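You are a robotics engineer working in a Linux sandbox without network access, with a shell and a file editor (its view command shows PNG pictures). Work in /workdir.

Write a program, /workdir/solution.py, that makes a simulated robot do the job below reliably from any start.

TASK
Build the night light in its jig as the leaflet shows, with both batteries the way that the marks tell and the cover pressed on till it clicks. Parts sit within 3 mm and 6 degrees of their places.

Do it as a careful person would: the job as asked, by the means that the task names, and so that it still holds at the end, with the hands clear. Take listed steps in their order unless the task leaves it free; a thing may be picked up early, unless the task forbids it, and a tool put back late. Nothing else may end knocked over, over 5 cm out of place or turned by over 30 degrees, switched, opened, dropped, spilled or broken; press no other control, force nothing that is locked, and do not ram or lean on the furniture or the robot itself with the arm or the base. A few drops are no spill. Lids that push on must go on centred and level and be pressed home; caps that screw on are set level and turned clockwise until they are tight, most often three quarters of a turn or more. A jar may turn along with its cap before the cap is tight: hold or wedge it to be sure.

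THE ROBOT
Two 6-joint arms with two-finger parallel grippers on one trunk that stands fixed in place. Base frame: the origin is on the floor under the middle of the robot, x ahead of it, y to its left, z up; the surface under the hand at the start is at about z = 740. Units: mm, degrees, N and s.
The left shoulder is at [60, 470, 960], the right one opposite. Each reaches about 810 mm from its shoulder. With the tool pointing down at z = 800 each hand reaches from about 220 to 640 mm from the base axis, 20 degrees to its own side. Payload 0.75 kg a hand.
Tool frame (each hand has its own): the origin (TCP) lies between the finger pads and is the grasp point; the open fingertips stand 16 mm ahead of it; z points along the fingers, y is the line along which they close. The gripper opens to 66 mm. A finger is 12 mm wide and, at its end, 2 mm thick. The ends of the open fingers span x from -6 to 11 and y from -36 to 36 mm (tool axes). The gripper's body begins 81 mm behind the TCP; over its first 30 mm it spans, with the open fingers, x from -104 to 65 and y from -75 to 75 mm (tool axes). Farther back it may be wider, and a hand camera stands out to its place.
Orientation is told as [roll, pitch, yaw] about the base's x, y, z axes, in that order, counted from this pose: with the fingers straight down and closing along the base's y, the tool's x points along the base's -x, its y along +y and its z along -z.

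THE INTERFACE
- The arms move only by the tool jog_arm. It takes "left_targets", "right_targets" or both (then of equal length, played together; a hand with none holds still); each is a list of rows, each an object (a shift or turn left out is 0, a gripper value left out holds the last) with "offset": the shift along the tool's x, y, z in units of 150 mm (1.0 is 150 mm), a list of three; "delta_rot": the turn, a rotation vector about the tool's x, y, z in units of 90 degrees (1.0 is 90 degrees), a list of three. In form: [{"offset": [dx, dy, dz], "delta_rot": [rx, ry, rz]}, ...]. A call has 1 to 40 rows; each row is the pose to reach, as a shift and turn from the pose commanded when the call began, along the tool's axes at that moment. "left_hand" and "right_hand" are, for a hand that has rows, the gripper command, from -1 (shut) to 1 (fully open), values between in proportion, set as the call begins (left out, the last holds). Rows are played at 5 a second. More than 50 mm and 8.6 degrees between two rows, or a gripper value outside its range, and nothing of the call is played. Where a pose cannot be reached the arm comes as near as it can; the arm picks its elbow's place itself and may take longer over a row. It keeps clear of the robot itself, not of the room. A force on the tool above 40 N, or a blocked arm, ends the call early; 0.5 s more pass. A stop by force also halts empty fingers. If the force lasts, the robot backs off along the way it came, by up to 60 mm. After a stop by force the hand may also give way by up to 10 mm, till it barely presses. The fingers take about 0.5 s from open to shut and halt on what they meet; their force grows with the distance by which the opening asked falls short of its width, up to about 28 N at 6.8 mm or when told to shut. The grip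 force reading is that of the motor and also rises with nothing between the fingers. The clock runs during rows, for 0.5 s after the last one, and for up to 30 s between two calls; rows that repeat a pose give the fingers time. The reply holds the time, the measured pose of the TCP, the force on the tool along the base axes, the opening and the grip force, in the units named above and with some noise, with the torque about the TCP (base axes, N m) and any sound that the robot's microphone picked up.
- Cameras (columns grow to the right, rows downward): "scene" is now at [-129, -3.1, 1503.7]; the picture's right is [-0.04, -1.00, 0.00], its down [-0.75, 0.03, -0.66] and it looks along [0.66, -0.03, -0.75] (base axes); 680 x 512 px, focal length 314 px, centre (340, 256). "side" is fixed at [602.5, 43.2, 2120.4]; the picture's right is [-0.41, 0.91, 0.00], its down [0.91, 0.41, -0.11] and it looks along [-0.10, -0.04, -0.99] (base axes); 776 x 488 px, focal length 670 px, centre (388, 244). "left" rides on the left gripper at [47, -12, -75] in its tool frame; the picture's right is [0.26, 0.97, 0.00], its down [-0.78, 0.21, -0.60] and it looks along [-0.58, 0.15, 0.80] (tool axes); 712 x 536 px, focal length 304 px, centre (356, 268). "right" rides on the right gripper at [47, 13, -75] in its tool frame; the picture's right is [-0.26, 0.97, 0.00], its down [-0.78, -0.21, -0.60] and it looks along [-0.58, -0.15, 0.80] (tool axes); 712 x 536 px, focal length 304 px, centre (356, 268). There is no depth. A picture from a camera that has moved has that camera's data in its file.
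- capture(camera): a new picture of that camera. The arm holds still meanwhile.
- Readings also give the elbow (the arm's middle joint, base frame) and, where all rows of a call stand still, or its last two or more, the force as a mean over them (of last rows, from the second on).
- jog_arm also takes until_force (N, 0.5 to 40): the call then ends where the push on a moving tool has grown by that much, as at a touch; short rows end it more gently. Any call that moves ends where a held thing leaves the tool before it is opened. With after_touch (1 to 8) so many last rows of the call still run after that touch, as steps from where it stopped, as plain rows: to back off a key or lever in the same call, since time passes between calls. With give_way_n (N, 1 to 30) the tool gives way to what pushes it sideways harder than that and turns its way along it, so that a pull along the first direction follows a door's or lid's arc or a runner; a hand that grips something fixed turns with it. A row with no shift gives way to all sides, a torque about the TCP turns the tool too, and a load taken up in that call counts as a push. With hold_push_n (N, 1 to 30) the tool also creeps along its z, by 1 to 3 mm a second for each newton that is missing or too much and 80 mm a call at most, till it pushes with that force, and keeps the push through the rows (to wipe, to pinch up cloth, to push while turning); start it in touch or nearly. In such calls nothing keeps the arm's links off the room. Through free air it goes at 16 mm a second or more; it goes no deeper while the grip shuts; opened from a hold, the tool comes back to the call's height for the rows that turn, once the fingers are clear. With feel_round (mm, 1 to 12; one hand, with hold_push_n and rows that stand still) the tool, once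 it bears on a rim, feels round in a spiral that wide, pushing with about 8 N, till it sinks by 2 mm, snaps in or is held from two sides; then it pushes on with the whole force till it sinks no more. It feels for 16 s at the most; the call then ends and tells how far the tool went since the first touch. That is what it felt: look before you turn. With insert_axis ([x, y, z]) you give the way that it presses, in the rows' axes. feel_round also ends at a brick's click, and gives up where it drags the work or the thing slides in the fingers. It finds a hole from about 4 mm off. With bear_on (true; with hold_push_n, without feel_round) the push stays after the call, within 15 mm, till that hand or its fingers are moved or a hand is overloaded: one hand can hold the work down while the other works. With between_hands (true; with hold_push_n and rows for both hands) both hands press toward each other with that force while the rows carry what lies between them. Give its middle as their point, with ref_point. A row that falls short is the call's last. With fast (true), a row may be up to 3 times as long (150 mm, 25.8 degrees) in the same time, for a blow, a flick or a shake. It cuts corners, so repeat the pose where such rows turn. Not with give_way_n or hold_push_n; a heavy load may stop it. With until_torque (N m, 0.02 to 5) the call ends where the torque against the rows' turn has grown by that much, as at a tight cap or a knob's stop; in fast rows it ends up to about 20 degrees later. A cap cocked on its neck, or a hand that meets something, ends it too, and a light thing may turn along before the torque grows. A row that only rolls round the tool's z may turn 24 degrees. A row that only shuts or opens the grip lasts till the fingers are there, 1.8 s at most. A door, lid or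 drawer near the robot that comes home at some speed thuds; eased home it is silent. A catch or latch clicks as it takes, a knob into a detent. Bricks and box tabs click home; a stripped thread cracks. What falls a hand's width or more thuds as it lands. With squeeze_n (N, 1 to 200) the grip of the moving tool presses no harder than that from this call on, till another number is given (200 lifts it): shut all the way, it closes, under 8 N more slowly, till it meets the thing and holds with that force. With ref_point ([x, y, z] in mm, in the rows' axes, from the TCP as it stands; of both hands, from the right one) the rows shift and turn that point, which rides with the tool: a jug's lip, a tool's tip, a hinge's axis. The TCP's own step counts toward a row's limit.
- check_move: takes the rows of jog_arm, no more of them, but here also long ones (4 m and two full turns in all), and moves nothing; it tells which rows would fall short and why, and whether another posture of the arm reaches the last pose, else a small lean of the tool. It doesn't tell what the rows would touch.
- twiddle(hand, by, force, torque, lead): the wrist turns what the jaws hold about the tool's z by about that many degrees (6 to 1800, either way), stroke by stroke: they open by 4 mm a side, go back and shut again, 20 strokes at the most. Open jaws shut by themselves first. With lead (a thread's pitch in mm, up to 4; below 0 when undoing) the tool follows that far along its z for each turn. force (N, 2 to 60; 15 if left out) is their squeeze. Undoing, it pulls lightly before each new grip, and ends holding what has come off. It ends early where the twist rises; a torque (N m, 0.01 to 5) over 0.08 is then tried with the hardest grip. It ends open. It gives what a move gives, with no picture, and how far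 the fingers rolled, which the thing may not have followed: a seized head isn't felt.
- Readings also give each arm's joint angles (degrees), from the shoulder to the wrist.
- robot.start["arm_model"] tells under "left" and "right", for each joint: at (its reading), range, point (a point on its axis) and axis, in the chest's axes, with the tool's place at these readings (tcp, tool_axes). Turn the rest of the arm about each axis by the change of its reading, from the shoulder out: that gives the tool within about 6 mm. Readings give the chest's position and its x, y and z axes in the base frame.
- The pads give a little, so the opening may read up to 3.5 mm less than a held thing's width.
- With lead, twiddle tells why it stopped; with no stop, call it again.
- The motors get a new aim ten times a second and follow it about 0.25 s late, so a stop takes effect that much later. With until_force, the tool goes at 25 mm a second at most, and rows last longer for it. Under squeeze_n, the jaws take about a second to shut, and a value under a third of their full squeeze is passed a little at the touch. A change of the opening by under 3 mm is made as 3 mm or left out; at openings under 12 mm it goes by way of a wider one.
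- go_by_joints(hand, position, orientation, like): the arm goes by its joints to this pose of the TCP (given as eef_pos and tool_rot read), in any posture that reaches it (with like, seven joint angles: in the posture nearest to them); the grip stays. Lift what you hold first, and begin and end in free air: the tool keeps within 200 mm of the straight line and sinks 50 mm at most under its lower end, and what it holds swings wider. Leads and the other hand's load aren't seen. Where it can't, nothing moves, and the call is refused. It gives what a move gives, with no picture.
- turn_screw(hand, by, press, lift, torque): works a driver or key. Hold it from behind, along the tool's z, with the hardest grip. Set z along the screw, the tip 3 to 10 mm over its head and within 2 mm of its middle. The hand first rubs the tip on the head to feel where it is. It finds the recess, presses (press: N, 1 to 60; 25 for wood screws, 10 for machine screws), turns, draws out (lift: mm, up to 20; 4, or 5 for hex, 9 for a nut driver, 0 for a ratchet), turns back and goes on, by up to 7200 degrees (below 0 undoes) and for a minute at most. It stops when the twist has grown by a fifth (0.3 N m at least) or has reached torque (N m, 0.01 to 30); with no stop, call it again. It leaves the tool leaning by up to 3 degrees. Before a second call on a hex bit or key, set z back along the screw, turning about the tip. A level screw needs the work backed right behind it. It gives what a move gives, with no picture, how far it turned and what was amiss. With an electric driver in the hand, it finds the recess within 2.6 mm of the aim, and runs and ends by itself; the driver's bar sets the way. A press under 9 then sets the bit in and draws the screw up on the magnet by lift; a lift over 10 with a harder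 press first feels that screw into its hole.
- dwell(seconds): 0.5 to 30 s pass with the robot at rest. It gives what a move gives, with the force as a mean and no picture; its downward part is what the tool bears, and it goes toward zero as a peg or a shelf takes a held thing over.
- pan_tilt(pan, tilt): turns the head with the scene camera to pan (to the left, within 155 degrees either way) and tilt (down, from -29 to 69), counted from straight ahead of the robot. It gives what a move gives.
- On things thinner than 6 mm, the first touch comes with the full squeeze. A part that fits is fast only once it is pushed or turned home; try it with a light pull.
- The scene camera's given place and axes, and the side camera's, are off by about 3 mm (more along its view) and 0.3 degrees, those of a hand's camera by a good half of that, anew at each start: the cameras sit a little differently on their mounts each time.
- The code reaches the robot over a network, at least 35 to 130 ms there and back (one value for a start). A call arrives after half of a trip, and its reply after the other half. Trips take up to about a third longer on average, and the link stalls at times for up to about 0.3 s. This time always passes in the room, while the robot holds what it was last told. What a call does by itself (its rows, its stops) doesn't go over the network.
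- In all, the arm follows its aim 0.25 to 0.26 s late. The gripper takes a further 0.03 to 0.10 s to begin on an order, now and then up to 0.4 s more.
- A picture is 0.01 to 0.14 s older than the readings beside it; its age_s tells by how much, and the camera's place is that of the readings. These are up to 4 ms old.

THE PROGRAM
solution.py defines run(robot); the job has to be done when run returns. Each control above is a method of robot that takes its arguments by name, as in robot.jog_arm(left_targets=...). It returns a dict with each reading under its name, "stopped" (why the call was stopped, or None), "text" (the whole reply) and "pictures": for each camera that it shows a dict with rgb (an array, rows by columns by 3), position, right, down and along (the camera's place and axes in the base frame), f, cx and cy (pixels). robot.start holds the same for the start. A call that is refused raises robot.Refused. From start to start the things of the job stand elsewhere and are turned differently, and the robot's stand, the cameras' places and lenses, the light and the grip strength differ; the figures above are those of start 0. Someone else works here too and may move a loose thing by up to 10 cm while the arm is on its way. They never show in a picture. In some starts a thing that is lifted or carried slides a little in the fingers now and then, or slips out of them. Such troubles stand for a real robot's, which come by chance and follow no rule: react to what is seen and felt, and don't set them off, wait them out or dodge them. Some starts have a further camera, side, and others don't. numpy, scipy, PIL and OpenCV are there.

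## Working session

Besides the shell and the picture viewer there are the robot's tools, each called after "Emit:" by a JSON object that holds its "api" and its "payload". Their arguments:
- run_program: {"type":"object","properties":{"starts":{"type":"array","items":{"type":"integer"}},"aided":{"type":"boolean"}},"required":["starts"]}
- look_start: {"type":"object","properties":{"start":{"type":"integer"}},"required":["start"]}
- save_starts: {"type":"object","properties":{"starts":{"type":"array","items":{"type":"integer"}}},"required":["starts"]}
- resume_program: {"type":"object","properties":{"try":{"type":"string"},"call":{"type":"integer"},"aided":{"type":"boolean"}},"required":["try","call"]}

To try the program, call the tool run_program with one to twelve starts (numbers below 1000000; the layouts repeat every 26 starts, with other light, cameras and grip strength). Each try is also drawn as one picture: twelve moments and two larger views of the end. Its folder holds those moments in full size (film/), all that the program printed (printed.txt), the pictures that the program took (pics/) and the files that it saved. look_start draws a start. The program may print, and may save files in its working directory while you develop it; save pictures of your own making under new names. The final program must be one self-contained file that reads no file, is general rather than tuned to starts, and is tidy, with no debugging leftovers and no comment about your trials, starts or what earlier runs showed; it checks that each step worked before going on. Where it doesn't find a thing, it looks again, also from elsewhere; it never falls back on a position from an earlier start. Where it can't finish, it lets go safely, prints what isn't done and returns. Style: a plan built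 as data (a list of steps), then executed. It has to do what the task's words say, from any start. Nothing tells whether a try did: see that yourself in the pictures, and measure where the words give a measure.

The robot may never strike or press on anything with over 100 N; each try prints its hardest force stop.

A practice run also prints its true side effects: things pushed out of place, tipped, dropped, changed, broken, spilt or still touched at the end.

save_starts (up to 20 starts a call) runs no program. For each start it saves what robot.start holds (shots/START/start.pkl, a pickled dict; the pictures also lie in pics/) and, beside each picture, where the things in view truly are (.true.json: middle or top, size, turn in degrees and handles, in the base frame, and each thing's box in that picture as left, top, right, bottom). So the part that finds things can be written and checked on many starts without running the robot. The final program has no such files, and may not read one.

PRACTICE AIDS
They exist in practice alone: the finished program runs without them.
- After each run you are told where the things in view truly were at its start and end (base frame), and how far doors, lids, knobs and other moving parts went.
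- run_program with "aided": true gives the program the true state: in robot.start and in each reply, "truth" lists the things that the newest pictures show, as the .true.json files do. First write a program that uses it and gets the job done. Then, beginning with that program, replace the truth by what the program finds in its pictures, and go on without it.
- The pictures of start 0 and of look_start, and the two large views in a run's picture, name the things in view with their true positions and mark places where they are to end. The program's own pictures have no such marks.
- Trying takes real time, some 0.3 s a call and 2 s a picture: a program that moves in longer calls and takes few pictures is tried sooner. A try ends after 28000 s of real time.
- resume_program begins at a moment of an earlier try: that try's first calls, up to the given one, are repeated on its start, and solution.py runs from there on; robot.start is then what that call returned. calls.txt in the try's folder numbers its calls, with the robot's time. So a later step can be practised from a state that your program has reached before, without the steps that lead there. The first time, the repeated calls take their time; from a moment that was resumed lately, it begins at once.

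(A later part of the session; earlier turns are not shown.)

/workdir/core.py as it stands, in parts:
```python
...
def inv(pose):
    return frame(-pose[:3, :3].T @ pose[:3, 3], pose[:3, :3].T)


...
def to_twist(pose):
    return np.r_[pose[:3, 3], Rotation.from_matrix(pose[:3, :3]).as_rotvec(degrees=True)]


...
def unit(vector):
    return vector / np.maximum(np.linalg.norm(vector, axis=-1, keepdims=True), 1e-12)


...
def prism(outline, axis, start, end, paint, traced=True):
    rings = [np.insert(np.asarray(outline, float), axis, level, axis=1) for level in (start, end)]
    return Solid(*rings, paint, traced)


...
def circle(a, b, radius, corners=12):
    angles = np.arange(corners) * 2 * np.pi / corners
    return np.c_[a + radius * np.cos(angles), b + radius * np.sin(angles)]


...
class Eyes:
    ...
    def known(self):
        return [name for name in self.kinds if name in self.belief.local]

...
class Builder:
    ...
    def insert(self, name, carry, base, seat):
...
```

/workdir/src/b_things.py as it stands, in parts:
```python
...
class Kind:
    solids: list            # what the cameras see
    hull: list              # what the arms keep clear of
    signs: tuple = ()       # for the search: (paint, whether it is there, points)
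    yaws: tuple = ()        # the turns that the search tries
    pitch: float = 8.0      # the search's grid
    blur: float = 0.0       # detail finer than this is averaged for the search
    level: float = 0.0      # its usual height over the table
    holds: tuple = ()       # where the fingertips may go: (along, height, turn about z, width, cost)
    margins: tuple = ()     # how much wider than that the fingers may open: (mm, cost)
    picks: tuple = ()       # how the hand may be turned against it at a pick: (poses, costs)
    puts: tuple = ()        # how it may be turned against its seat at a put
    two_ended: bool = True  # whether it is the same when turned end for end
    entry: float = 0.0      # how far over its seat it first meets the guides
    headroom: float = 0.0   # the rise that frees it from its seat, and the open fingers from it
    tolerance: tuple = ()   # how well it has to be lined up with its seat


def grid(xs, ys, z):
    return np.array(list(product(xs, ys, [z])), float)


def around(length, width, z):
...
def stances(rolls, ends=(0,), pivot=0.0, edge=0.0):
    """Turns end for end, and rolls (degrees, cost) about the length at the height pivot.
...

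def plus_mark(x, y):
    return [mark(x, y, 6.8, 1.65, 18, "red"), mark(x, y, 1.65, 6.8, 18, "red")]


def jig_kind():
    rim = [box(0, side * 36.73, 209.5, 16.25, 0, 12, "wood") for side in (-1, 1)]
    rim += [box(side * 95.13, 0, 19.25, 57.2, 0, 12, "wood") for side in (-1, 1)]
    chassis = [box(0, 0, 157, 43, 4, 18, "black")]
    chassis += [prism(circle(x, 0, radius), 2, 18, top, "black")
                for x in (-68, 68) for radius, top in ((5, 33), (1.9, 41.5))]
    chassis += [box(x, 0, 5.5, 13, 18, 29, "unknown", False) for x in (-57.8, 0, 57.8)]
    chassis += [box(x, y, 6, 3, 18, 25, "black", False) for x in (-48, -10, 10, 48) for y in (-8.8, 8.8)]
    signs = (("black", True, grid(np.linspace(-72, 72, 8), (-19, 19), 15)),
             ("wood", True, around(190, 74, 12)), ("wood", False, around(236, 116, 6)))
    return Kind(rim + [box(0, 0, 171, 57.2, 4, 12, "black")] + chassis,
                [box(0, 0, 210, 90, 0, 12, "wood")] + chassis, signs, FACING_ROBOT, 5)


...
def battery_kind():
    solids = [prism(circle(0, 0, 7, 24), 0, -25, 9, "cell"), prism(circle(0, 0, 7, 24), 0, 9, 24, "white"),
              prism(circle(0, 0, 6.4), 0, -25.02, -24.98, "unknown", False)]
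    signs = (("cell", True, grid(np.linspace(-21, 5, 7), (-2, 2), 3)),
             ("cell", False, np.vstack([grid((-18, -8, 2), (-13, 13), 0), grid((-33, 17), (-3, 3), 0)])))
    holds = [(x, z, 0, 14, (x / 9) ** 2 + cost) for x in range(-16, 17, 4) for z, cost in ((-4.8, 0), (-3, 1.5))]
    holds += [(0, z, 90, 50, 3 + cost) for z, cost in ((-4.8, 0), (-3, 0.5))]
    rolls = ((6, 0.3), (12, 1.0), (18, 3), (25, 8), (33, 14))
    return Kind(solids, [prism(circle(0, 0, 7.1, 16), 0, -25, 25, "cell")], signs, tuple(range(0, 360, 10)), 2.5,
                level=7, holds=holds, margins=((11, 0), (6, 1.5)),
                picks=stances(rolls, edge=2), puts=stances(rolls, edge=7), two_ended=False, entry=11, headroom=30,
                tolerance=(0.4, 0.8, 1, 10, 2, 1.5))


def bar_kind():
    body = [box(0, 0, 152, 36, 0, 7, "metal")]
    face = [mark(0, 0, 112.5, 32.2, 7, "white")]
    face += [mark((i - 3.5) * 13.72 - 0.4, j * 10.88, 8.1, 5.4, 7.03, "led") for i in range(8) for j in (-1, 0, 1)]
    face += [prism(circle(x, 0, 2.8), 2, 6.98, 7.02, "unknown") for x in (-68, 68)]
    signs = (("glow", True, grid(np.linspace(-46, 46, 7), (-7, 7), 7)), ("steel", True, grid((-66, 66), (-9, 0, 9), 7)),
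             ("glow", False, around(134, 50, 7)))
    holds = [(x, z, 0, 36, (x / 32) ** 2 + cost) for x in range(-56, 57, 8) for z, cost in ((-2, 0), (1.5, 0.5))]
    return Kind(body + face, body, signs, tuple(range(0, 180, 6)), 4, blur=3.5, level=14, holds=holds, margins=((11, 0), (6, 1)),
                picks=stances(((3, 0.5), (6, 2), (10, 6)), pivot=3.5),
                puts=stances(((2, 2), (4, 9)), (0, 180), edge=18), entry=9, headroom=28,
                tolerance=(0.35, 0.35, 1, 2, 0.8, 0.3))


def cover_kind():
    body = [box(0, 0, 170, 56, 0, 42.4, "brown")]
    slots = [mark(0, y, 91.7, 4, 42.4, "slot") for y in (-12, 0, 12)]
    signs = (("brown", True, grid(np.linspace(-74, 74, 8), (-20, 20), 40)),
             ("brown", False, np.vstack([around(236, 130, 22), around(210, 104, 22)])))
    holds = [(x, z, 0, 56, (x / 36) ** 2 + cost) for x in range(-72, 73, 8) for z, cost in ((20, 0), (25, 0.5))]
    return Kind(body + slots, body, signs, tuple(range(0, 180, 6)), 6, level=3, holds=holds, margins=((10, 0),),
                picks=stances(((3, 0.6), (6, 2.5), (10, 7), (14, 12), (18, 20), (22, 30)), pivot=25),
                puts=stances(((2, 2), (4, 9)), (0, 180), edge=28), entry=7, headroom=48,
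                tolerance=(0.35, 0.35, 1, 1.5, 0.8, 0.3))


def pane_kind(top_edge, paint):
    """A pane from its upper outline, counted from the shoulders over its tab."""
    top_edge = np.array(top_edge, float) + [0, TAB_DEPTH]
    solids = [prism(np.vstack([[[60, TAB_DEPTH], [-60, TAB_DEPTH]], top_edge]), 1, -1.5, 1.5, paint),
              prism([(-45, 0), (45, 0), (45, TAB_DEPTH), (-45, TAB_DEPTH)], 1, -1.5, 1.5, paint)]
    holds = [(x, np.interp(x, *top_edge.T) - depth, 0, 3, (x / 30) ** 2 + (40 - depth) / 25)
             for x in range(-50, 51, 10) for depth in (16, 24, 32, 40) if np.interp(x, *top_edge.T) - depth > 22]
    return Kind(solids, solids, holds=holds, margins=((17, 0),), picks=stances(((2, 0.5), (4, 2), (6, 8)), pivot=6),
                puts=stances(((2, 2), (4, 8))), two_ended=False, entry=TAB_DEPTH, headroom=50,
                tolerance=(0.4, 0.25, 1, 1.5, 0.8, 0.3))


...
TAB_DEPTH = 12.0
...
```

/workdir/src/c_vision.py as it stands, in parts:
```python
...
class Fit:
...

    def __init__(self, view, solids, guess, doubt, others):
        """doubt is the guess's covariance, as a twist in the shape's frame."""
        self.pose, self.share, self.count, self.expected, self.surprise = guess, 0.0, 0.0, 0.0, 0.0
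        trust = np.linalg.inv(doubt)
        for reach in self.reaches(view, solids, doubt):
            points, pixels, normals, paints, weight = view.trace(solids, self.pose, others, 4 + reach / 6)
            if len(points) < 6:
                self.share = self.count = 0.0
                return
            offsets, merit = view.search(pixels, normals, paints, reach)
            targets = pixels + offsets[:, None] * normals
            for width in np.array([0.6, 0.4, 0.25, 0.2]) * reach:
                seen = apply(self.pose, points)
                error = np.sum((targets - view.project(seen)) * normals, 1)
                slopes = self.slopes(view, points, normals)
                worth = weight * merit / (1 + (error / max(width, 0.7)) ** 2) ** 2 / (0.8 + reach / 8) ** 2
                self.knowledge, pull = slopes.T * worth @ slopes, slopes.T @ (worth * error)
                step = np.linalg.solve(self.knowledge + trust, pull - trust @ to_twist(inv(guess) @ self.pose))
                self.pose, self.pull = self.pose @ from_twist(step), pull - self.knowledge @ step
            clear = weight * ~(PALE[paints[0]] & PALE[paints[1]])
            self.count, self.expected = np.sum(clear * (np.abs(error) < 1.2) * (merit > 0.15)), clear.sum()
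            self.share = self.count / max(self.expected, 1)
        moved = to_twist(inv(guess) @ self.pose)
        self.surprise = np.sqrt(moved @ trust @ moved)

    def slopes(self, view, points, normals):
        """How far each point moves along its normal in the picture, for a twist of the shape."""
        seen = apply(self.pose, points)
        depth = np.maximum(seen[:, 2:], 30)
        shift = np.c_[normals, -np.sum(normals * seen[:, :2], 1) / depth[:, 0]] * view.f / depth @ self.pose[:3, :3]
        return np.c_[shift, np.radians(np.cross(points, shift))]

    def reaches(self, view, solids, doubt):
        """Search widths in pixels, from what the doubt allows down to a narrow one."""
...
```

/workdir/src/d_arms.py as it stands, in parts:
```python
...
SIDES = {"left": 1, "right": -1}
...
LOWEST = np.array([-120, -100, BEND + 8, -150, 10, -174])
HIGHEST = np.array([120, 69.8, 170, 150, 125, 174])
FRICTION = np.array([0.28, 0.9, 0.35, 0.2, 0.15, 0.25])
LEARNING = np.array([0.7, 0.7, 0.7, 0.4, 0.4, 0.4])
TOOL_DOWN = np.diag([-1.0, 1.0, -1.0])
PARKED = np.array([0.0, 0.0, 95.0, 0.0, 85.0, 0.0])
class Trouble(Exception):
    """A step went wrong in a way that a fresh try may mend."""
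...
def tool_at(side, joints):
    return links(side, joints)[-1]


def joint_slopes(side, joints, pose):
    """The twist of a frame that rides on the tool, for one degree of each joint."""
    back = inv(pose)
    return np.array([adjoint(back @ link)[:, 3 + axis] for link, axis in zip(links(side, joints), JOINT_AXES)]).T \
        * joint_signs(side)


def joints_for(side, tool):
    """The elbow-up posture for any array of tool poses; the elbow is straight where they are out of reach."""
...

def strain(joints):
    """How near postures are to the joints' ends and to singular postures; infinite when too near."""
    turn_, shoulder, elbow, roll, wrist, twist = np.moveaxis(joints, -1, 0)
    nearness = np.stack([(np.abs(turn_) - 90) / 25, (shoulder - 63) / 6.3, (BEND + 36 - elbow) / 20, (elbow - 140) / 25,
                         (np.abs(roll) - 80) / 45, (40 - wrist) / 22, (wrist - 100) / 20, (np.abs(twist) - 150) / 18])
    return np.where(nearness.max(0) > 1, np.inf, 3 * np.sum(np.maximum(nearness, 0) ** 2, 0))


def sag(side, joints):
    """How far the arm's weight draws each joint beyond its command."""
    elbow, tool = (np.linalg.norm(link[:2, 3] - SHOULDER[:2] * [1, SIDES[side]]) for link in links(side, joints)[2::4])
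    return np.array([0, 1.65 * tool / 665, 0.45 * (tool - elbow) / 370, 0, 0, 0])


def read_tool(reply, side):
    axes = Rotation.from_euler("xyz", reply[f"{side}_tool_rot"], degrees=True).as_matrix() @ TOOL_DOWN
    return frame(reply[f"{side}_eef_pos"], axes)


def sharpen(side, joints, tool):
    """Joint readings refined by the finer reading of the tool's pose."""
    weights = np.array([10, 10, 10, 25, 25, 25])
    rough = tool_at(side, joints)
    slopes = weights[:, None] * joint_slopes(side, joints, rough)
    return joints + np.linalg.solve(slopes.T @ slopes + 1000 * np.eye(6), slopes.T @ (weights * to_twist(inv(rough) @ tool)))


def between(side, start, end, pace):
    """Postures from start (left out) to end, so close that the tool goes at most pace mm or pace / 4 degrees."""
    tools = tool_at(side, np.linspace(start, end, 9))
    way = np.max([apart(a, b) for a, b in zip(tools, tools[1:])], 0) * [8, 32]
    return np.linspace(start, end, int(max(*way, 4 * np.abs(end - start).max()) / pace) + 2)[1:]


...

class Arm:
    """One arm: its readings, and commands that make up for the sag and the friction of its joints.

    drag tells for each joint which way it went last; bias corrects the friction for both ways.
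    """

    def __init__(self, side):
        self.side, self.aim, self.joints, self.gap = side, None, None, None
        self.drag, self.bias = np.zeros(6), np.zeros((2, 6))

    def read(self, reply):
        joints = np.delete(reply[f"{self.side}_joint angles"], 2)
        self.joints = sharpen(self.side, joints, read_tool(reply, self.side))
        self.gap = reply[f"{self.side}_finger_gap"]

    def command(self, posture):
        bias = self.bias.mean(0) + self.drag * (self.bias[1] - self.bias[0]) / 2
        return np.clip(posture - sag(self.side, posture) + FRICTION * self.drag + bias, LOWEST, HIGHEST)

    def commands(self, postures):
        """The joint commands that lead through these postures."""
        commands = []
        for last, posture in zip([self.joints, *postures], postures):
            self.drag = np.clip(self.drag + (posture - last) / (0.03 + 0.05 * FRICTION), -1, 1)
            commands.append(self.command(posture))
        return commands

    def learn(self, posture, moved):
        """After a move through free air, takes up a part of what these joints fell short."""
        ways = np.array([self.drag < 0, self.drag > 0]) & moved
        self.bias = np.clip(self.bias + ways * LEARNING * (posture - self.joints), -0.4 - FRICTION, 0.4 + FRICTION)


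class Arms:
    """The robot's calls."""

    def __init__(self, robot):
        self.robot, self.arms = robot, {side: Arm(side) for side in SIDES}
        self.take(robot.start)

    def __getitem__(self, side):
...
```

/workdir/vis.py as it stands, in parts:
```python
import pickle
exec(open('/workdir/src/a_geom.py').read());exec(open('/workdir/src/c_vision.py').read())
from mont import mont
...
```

View /workdir/v/m.png

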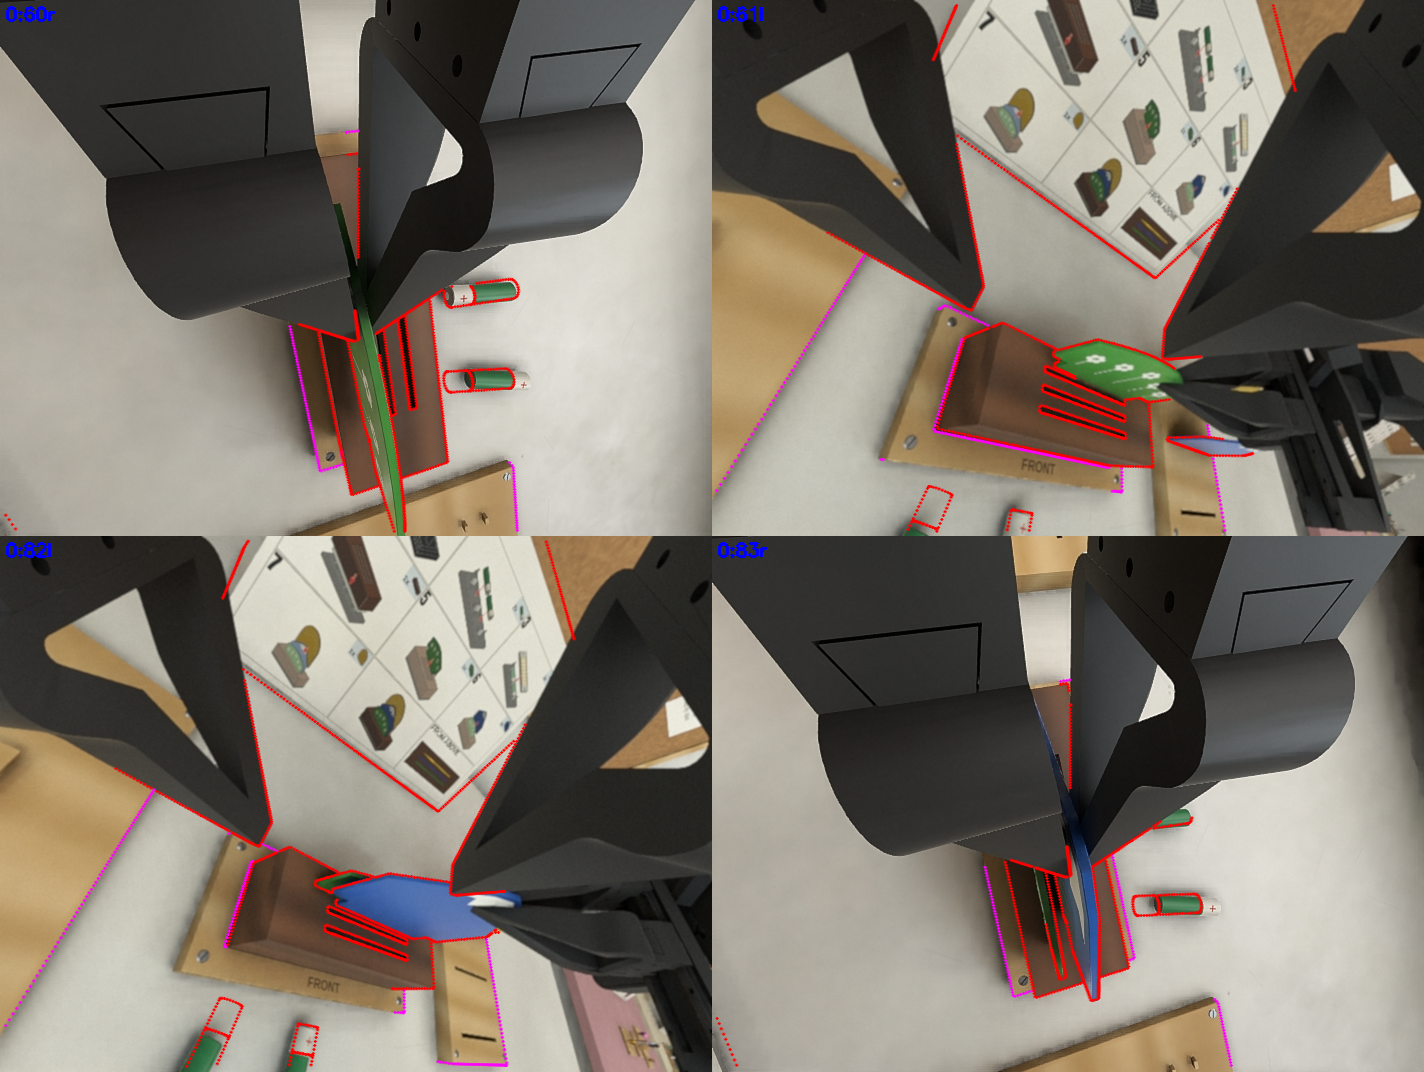

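```bash
cd /workdir && cp -r src old/src1 && python - <<'E'
import re
def sub(path,old,new,count=1):
    s=open(path).read();assert old in s,(path,old[:60]);open(path,'w').write(s.replace(old,new,count))
def between_(path,a,b,new):
    s=open(path).read();i=s.index(a);j=s.index(b,i) if b else len(s);open(path,'w').write(s[:i]+new+s[j:])
P='src/d_arms.py'
sub(P,'''FRICTION = np.array([0.28, 0.9, 0.35, 0.2, 0.15, 0.25])
LEARNING = np.array([0.7, 0.7, 0.7, 0.4, 0.4, 0.4])
''','''FRICTION = np.array([0.22, 0.72, 0.28, 0.16, 0.12, 0.2])
EASING = np.array([0.5, 1, 1, 0.5, 1, 0.5])
''')
sub(P,'''def strain(joints):''','''def strain(joints, leeway=0.0):''')
sub(P,'nearness.max(0) > 1, np.inf','nearness.max(0) > 1 + leeway, np.inf')
between_(P,'class Arm:',None,'''class Arm:
    """One arm: its readings, and commands that make up for the sag and the friction of its joints.

    aim is the tool pose that the robot was last told, and sent the posture that this should lead to. trim is
    what has to be added to a wished posture hereabouts. drag tells for each joint which way it went last.
    """

    def __init__(self, side):
        self.side, self.aim, self.sent, self.joints, self.gap = side, None, None, None, None
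        self.drag, self.trim = np.zeros(6), np.zeros(6)

    def read(self, reply):
        joints = np.delete(reply[f"{self.side}_joint angles"], 2)
        self.joints = sharpen(self.side, joints, read_tool(reply, self.side))
        self.gap = reply[f"{self.side}_finger_gap"]

    def commands(self, postures, calm=0):
        """The joint commands that lead through these postures; in the last calm ones, friction holds the arm sideways."""
        commands = []
        for index, posture in enumerate(postures + self.trim):
            self.drag = np.clip(self.drag + (posture - self.sent) / (0.03 + 0.06 * FRICTION), -1, 1)
            self.drag *= EASING if index >= len(postures) - calm else 1
            self.sent = posture
            commands.append(np.clip(posture - sag(self.side, posture) + FRICTION * self.drag, LOWEST, HIGHEST))
        return commands


class Arms:
    """The robot's calls. clicks counts the clicks that it has heard."""

    def __init__(self, robot):
        self.robot, self.arms, self.clicks = robot, {side: Arm(side) for side in SIDES}, 0
        for arm in self.arms.values():
            arm.read(robot.start)

    def __getitem__(self, side):
        return self.arms[side]

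    def call(self, control, **arguments):
        try:
            reply = getattr(self.robot, control)(**arguments)
        except self.robot.Refused as refusal:
            raise Trouble(f"{control} was refused: {refusal}") from refusal
        self.clicks += any(sound in str(reply.get("heard")) for sound in ("snap", "click"))
        return reply

    def picture(self, camera):
        return self.call("capture", camera=camera)["pictures"][camera]

    def move(self, side, aim, control, **arguments):
        """Makes a call that moves an arm; aim is its commanded pose afterwards, unless the call is cut short."""
        reply = self.call(control, **arguments)
        for arm in self.arms.values():
            arm.read(reply)
        self[side].aim = None if reply["stopped"] or "commanded pose is now" in reply["text"] else aim
        if aim is not None and self[side].aim is None:
            raise Trouble(f"the {side} arm was stopped: {reply['stopped']}")

    def go(self, side, posture):
        """Goes by the joints, through free air; this also makes the commanded pose known."""
        arm = self[side]
        arm.sent, arm.drag, arm.trim = arm.joints, np.zeros(6), np.zeros(6)
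        command = arm.commands(posture[None])[0]
        aim = tool_at(side, command)
        angles = Rotation.from_matrix(aim[:3, :3] @ TOOL_DOWN).as_euler("xyz", degrees=True)
        self.move(side, aim, "go_by_joints", hand=side, position=aim[:3, 3].tolist(), orientation=angles.tolist(),
                  like=np.insert(command, 2, 0).tolist())

    def relax(self, side):
        """Takes the load off an arm where it stands."""
        self.go(side, self[side].joints)

    def jog(self, side, aims, **options):
        twists = [to_twist(inv(self[side].aim) @ aim) for aim in aims]
        rows = [{"offset": (twist[:3] / 150).tolist(), "delta_rot": (twist[3:] / 90).tolist()} for twist in twists]
        self.move(side, aims[-1], "jog_arm", **{f"{side}_targets": rows}, **options)

    def follow(self, side, postures, calm=0):
        commands = [joints_for(side, self[side].aim), *self[side].commands(postures, calm)]
        commands = np.vstack([between(side, a, b, 32) for a, b in zip(commands, commands[1:] + commands[-1:])])
        for first in range(0, len(commands), 40):
            self.jog(side, tool_at(side, commands[first:first + 40]))

    def grip(self, side, gap):
        self.jog(side, [self[side].aim] * 3, **{f"{side}_hand": float(np.clip(gap / 33 - 1, -1, 1))})

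    def push_till_click(self, side, forces):
        """Bears down ever harder, along the way in which the shoulder yields; tells whether something clicked."""
        arm, clicks = self[side], self.clicks
        axis = unit(joint_slopes(side, arm.joints, tool_at(side, arm.joints))[:3, 1])
        rows = [{"offset": [0, 0, 0], "delta_rot": [0, 0, 0]}] * 15
        for force in forces:
            if self.clicks == clicks:
                self.move(side, None, "jog_arm", **{f"{side}_targets": rows}, hold_push_n=force, insert_axis=axis.tolist())
        self.relax(side)
        return self.clicks > clicks
''')

P='src/b_things.py'
between_(P,'    two_ended: bool','def grid','''    two_ended: bool = True  # whether it is the same when turned end for end
    echoes: tuple = ()      # shifts that lay most of its pattern on itself
    entry: float = 0.0      # how far over its seat it first meets the guides
    caught: float = 0.0     # how far over its seat the guides surely have it
    headroom: float = 0.0   # the rise that frees it from its seat, and the open fingers from it
    presses: tuple = ()     # like holds: where the fingertips may press it home
    forces: tuple = ()      # the forces to try for that, through the grip and then with the fingertips


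''')
between_(P,'def plus_mark','def jig_kind','')
between_(P,'    return Kind(solids, [prism(circle(0, 0, 7.1, 16)','def bar_kind','''    return Kind(solids, [prism(circle(0, 0, 7.1, 16), 0, -25, 25, "cell")], signs, tuple(range(0, 360, 10)), 2.5,
                level=7, holds=holds, margins=((11, 0), (6, 1.5)), picks=stances(rolls, edge=2),
                puts=stances(rolls, edge=7), two_ended=False, entry=11, caught=8, headroom=30,
                presses=[(x, 6.5, 0, 5, (x / 6) ** 2) for x in (-8, -4, 0, 4, 8)], forces=((6, 11), (8, 14, 22, 30)))


''')
between_(P,'    return Kind(body + face, body, signs','def cover_kind','''    return Kind(body + face, body, signs, tuple(range(0, 180, 6)), 4, blur=3.5, level=14, holds=holds,
                margins=((11, 0), (6, 1)), picks=stances(((3, 0.5), (6, 2), (10, 6)), pivot=3.5),
                puts=stances(((2, 2), (4, 9)), (0, 180), edge=18), echoes=(13.72 * X, 10.88 * Y),
                entry=9, caught=4, headroom=28)


''')
sub(P,'''edge=28), entry=7, headroom=48,
                tolerance=(0.35, 0.35, 1, 1.5, 0.8, 0.3))''','''edge=28), echoes=(12 * Y,), entry=4.2, caught=3.2, headroom=48,
                presses=[(x, 42.4, 0, 11, (x / 15) ** 2) for x in range(-40, 41, 10)],
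                forces=((10, 17, 24, 30), (16, 24, 30, 30)))''')
sub(P,'''entry=TAB_DEPTH, headroom=50,
                tolerance=(0.4, 0.25, 1, 1.5, 0.8, 0.3))''','''entry=TAB_DEPTH, caught=7, headroom=50)''')

P='src/c_vision.py'
between_(P,'    def __init__(self, view, solids, guess, doubt, others):','            points, pixels, normals, paints, weight','''    def __init__(self, view, solids, guess, doubt, others, start, leeway):
        """doubt is the guess's covariance, as a twist in the shape's frame; the search from start takes leeway of it."""
        self.pose, self.share, self.count, self.expected, self.surprise = start, 0.0, 0.0, 0.0, 0.0
        trust = np.linalg.inv(doubt)
        for reach in self.reaches(view, solids, leeway ** 2 * doubt):
''')
sub(P,'''    def slopes(self, view, points, normals):''','''    @property
    def merit(self):
        return self.count - (self.expected - self.count) - self.surprise ** 2

    def slopes(self, view, points, normals):''')
E
```

```text
(no output)
```

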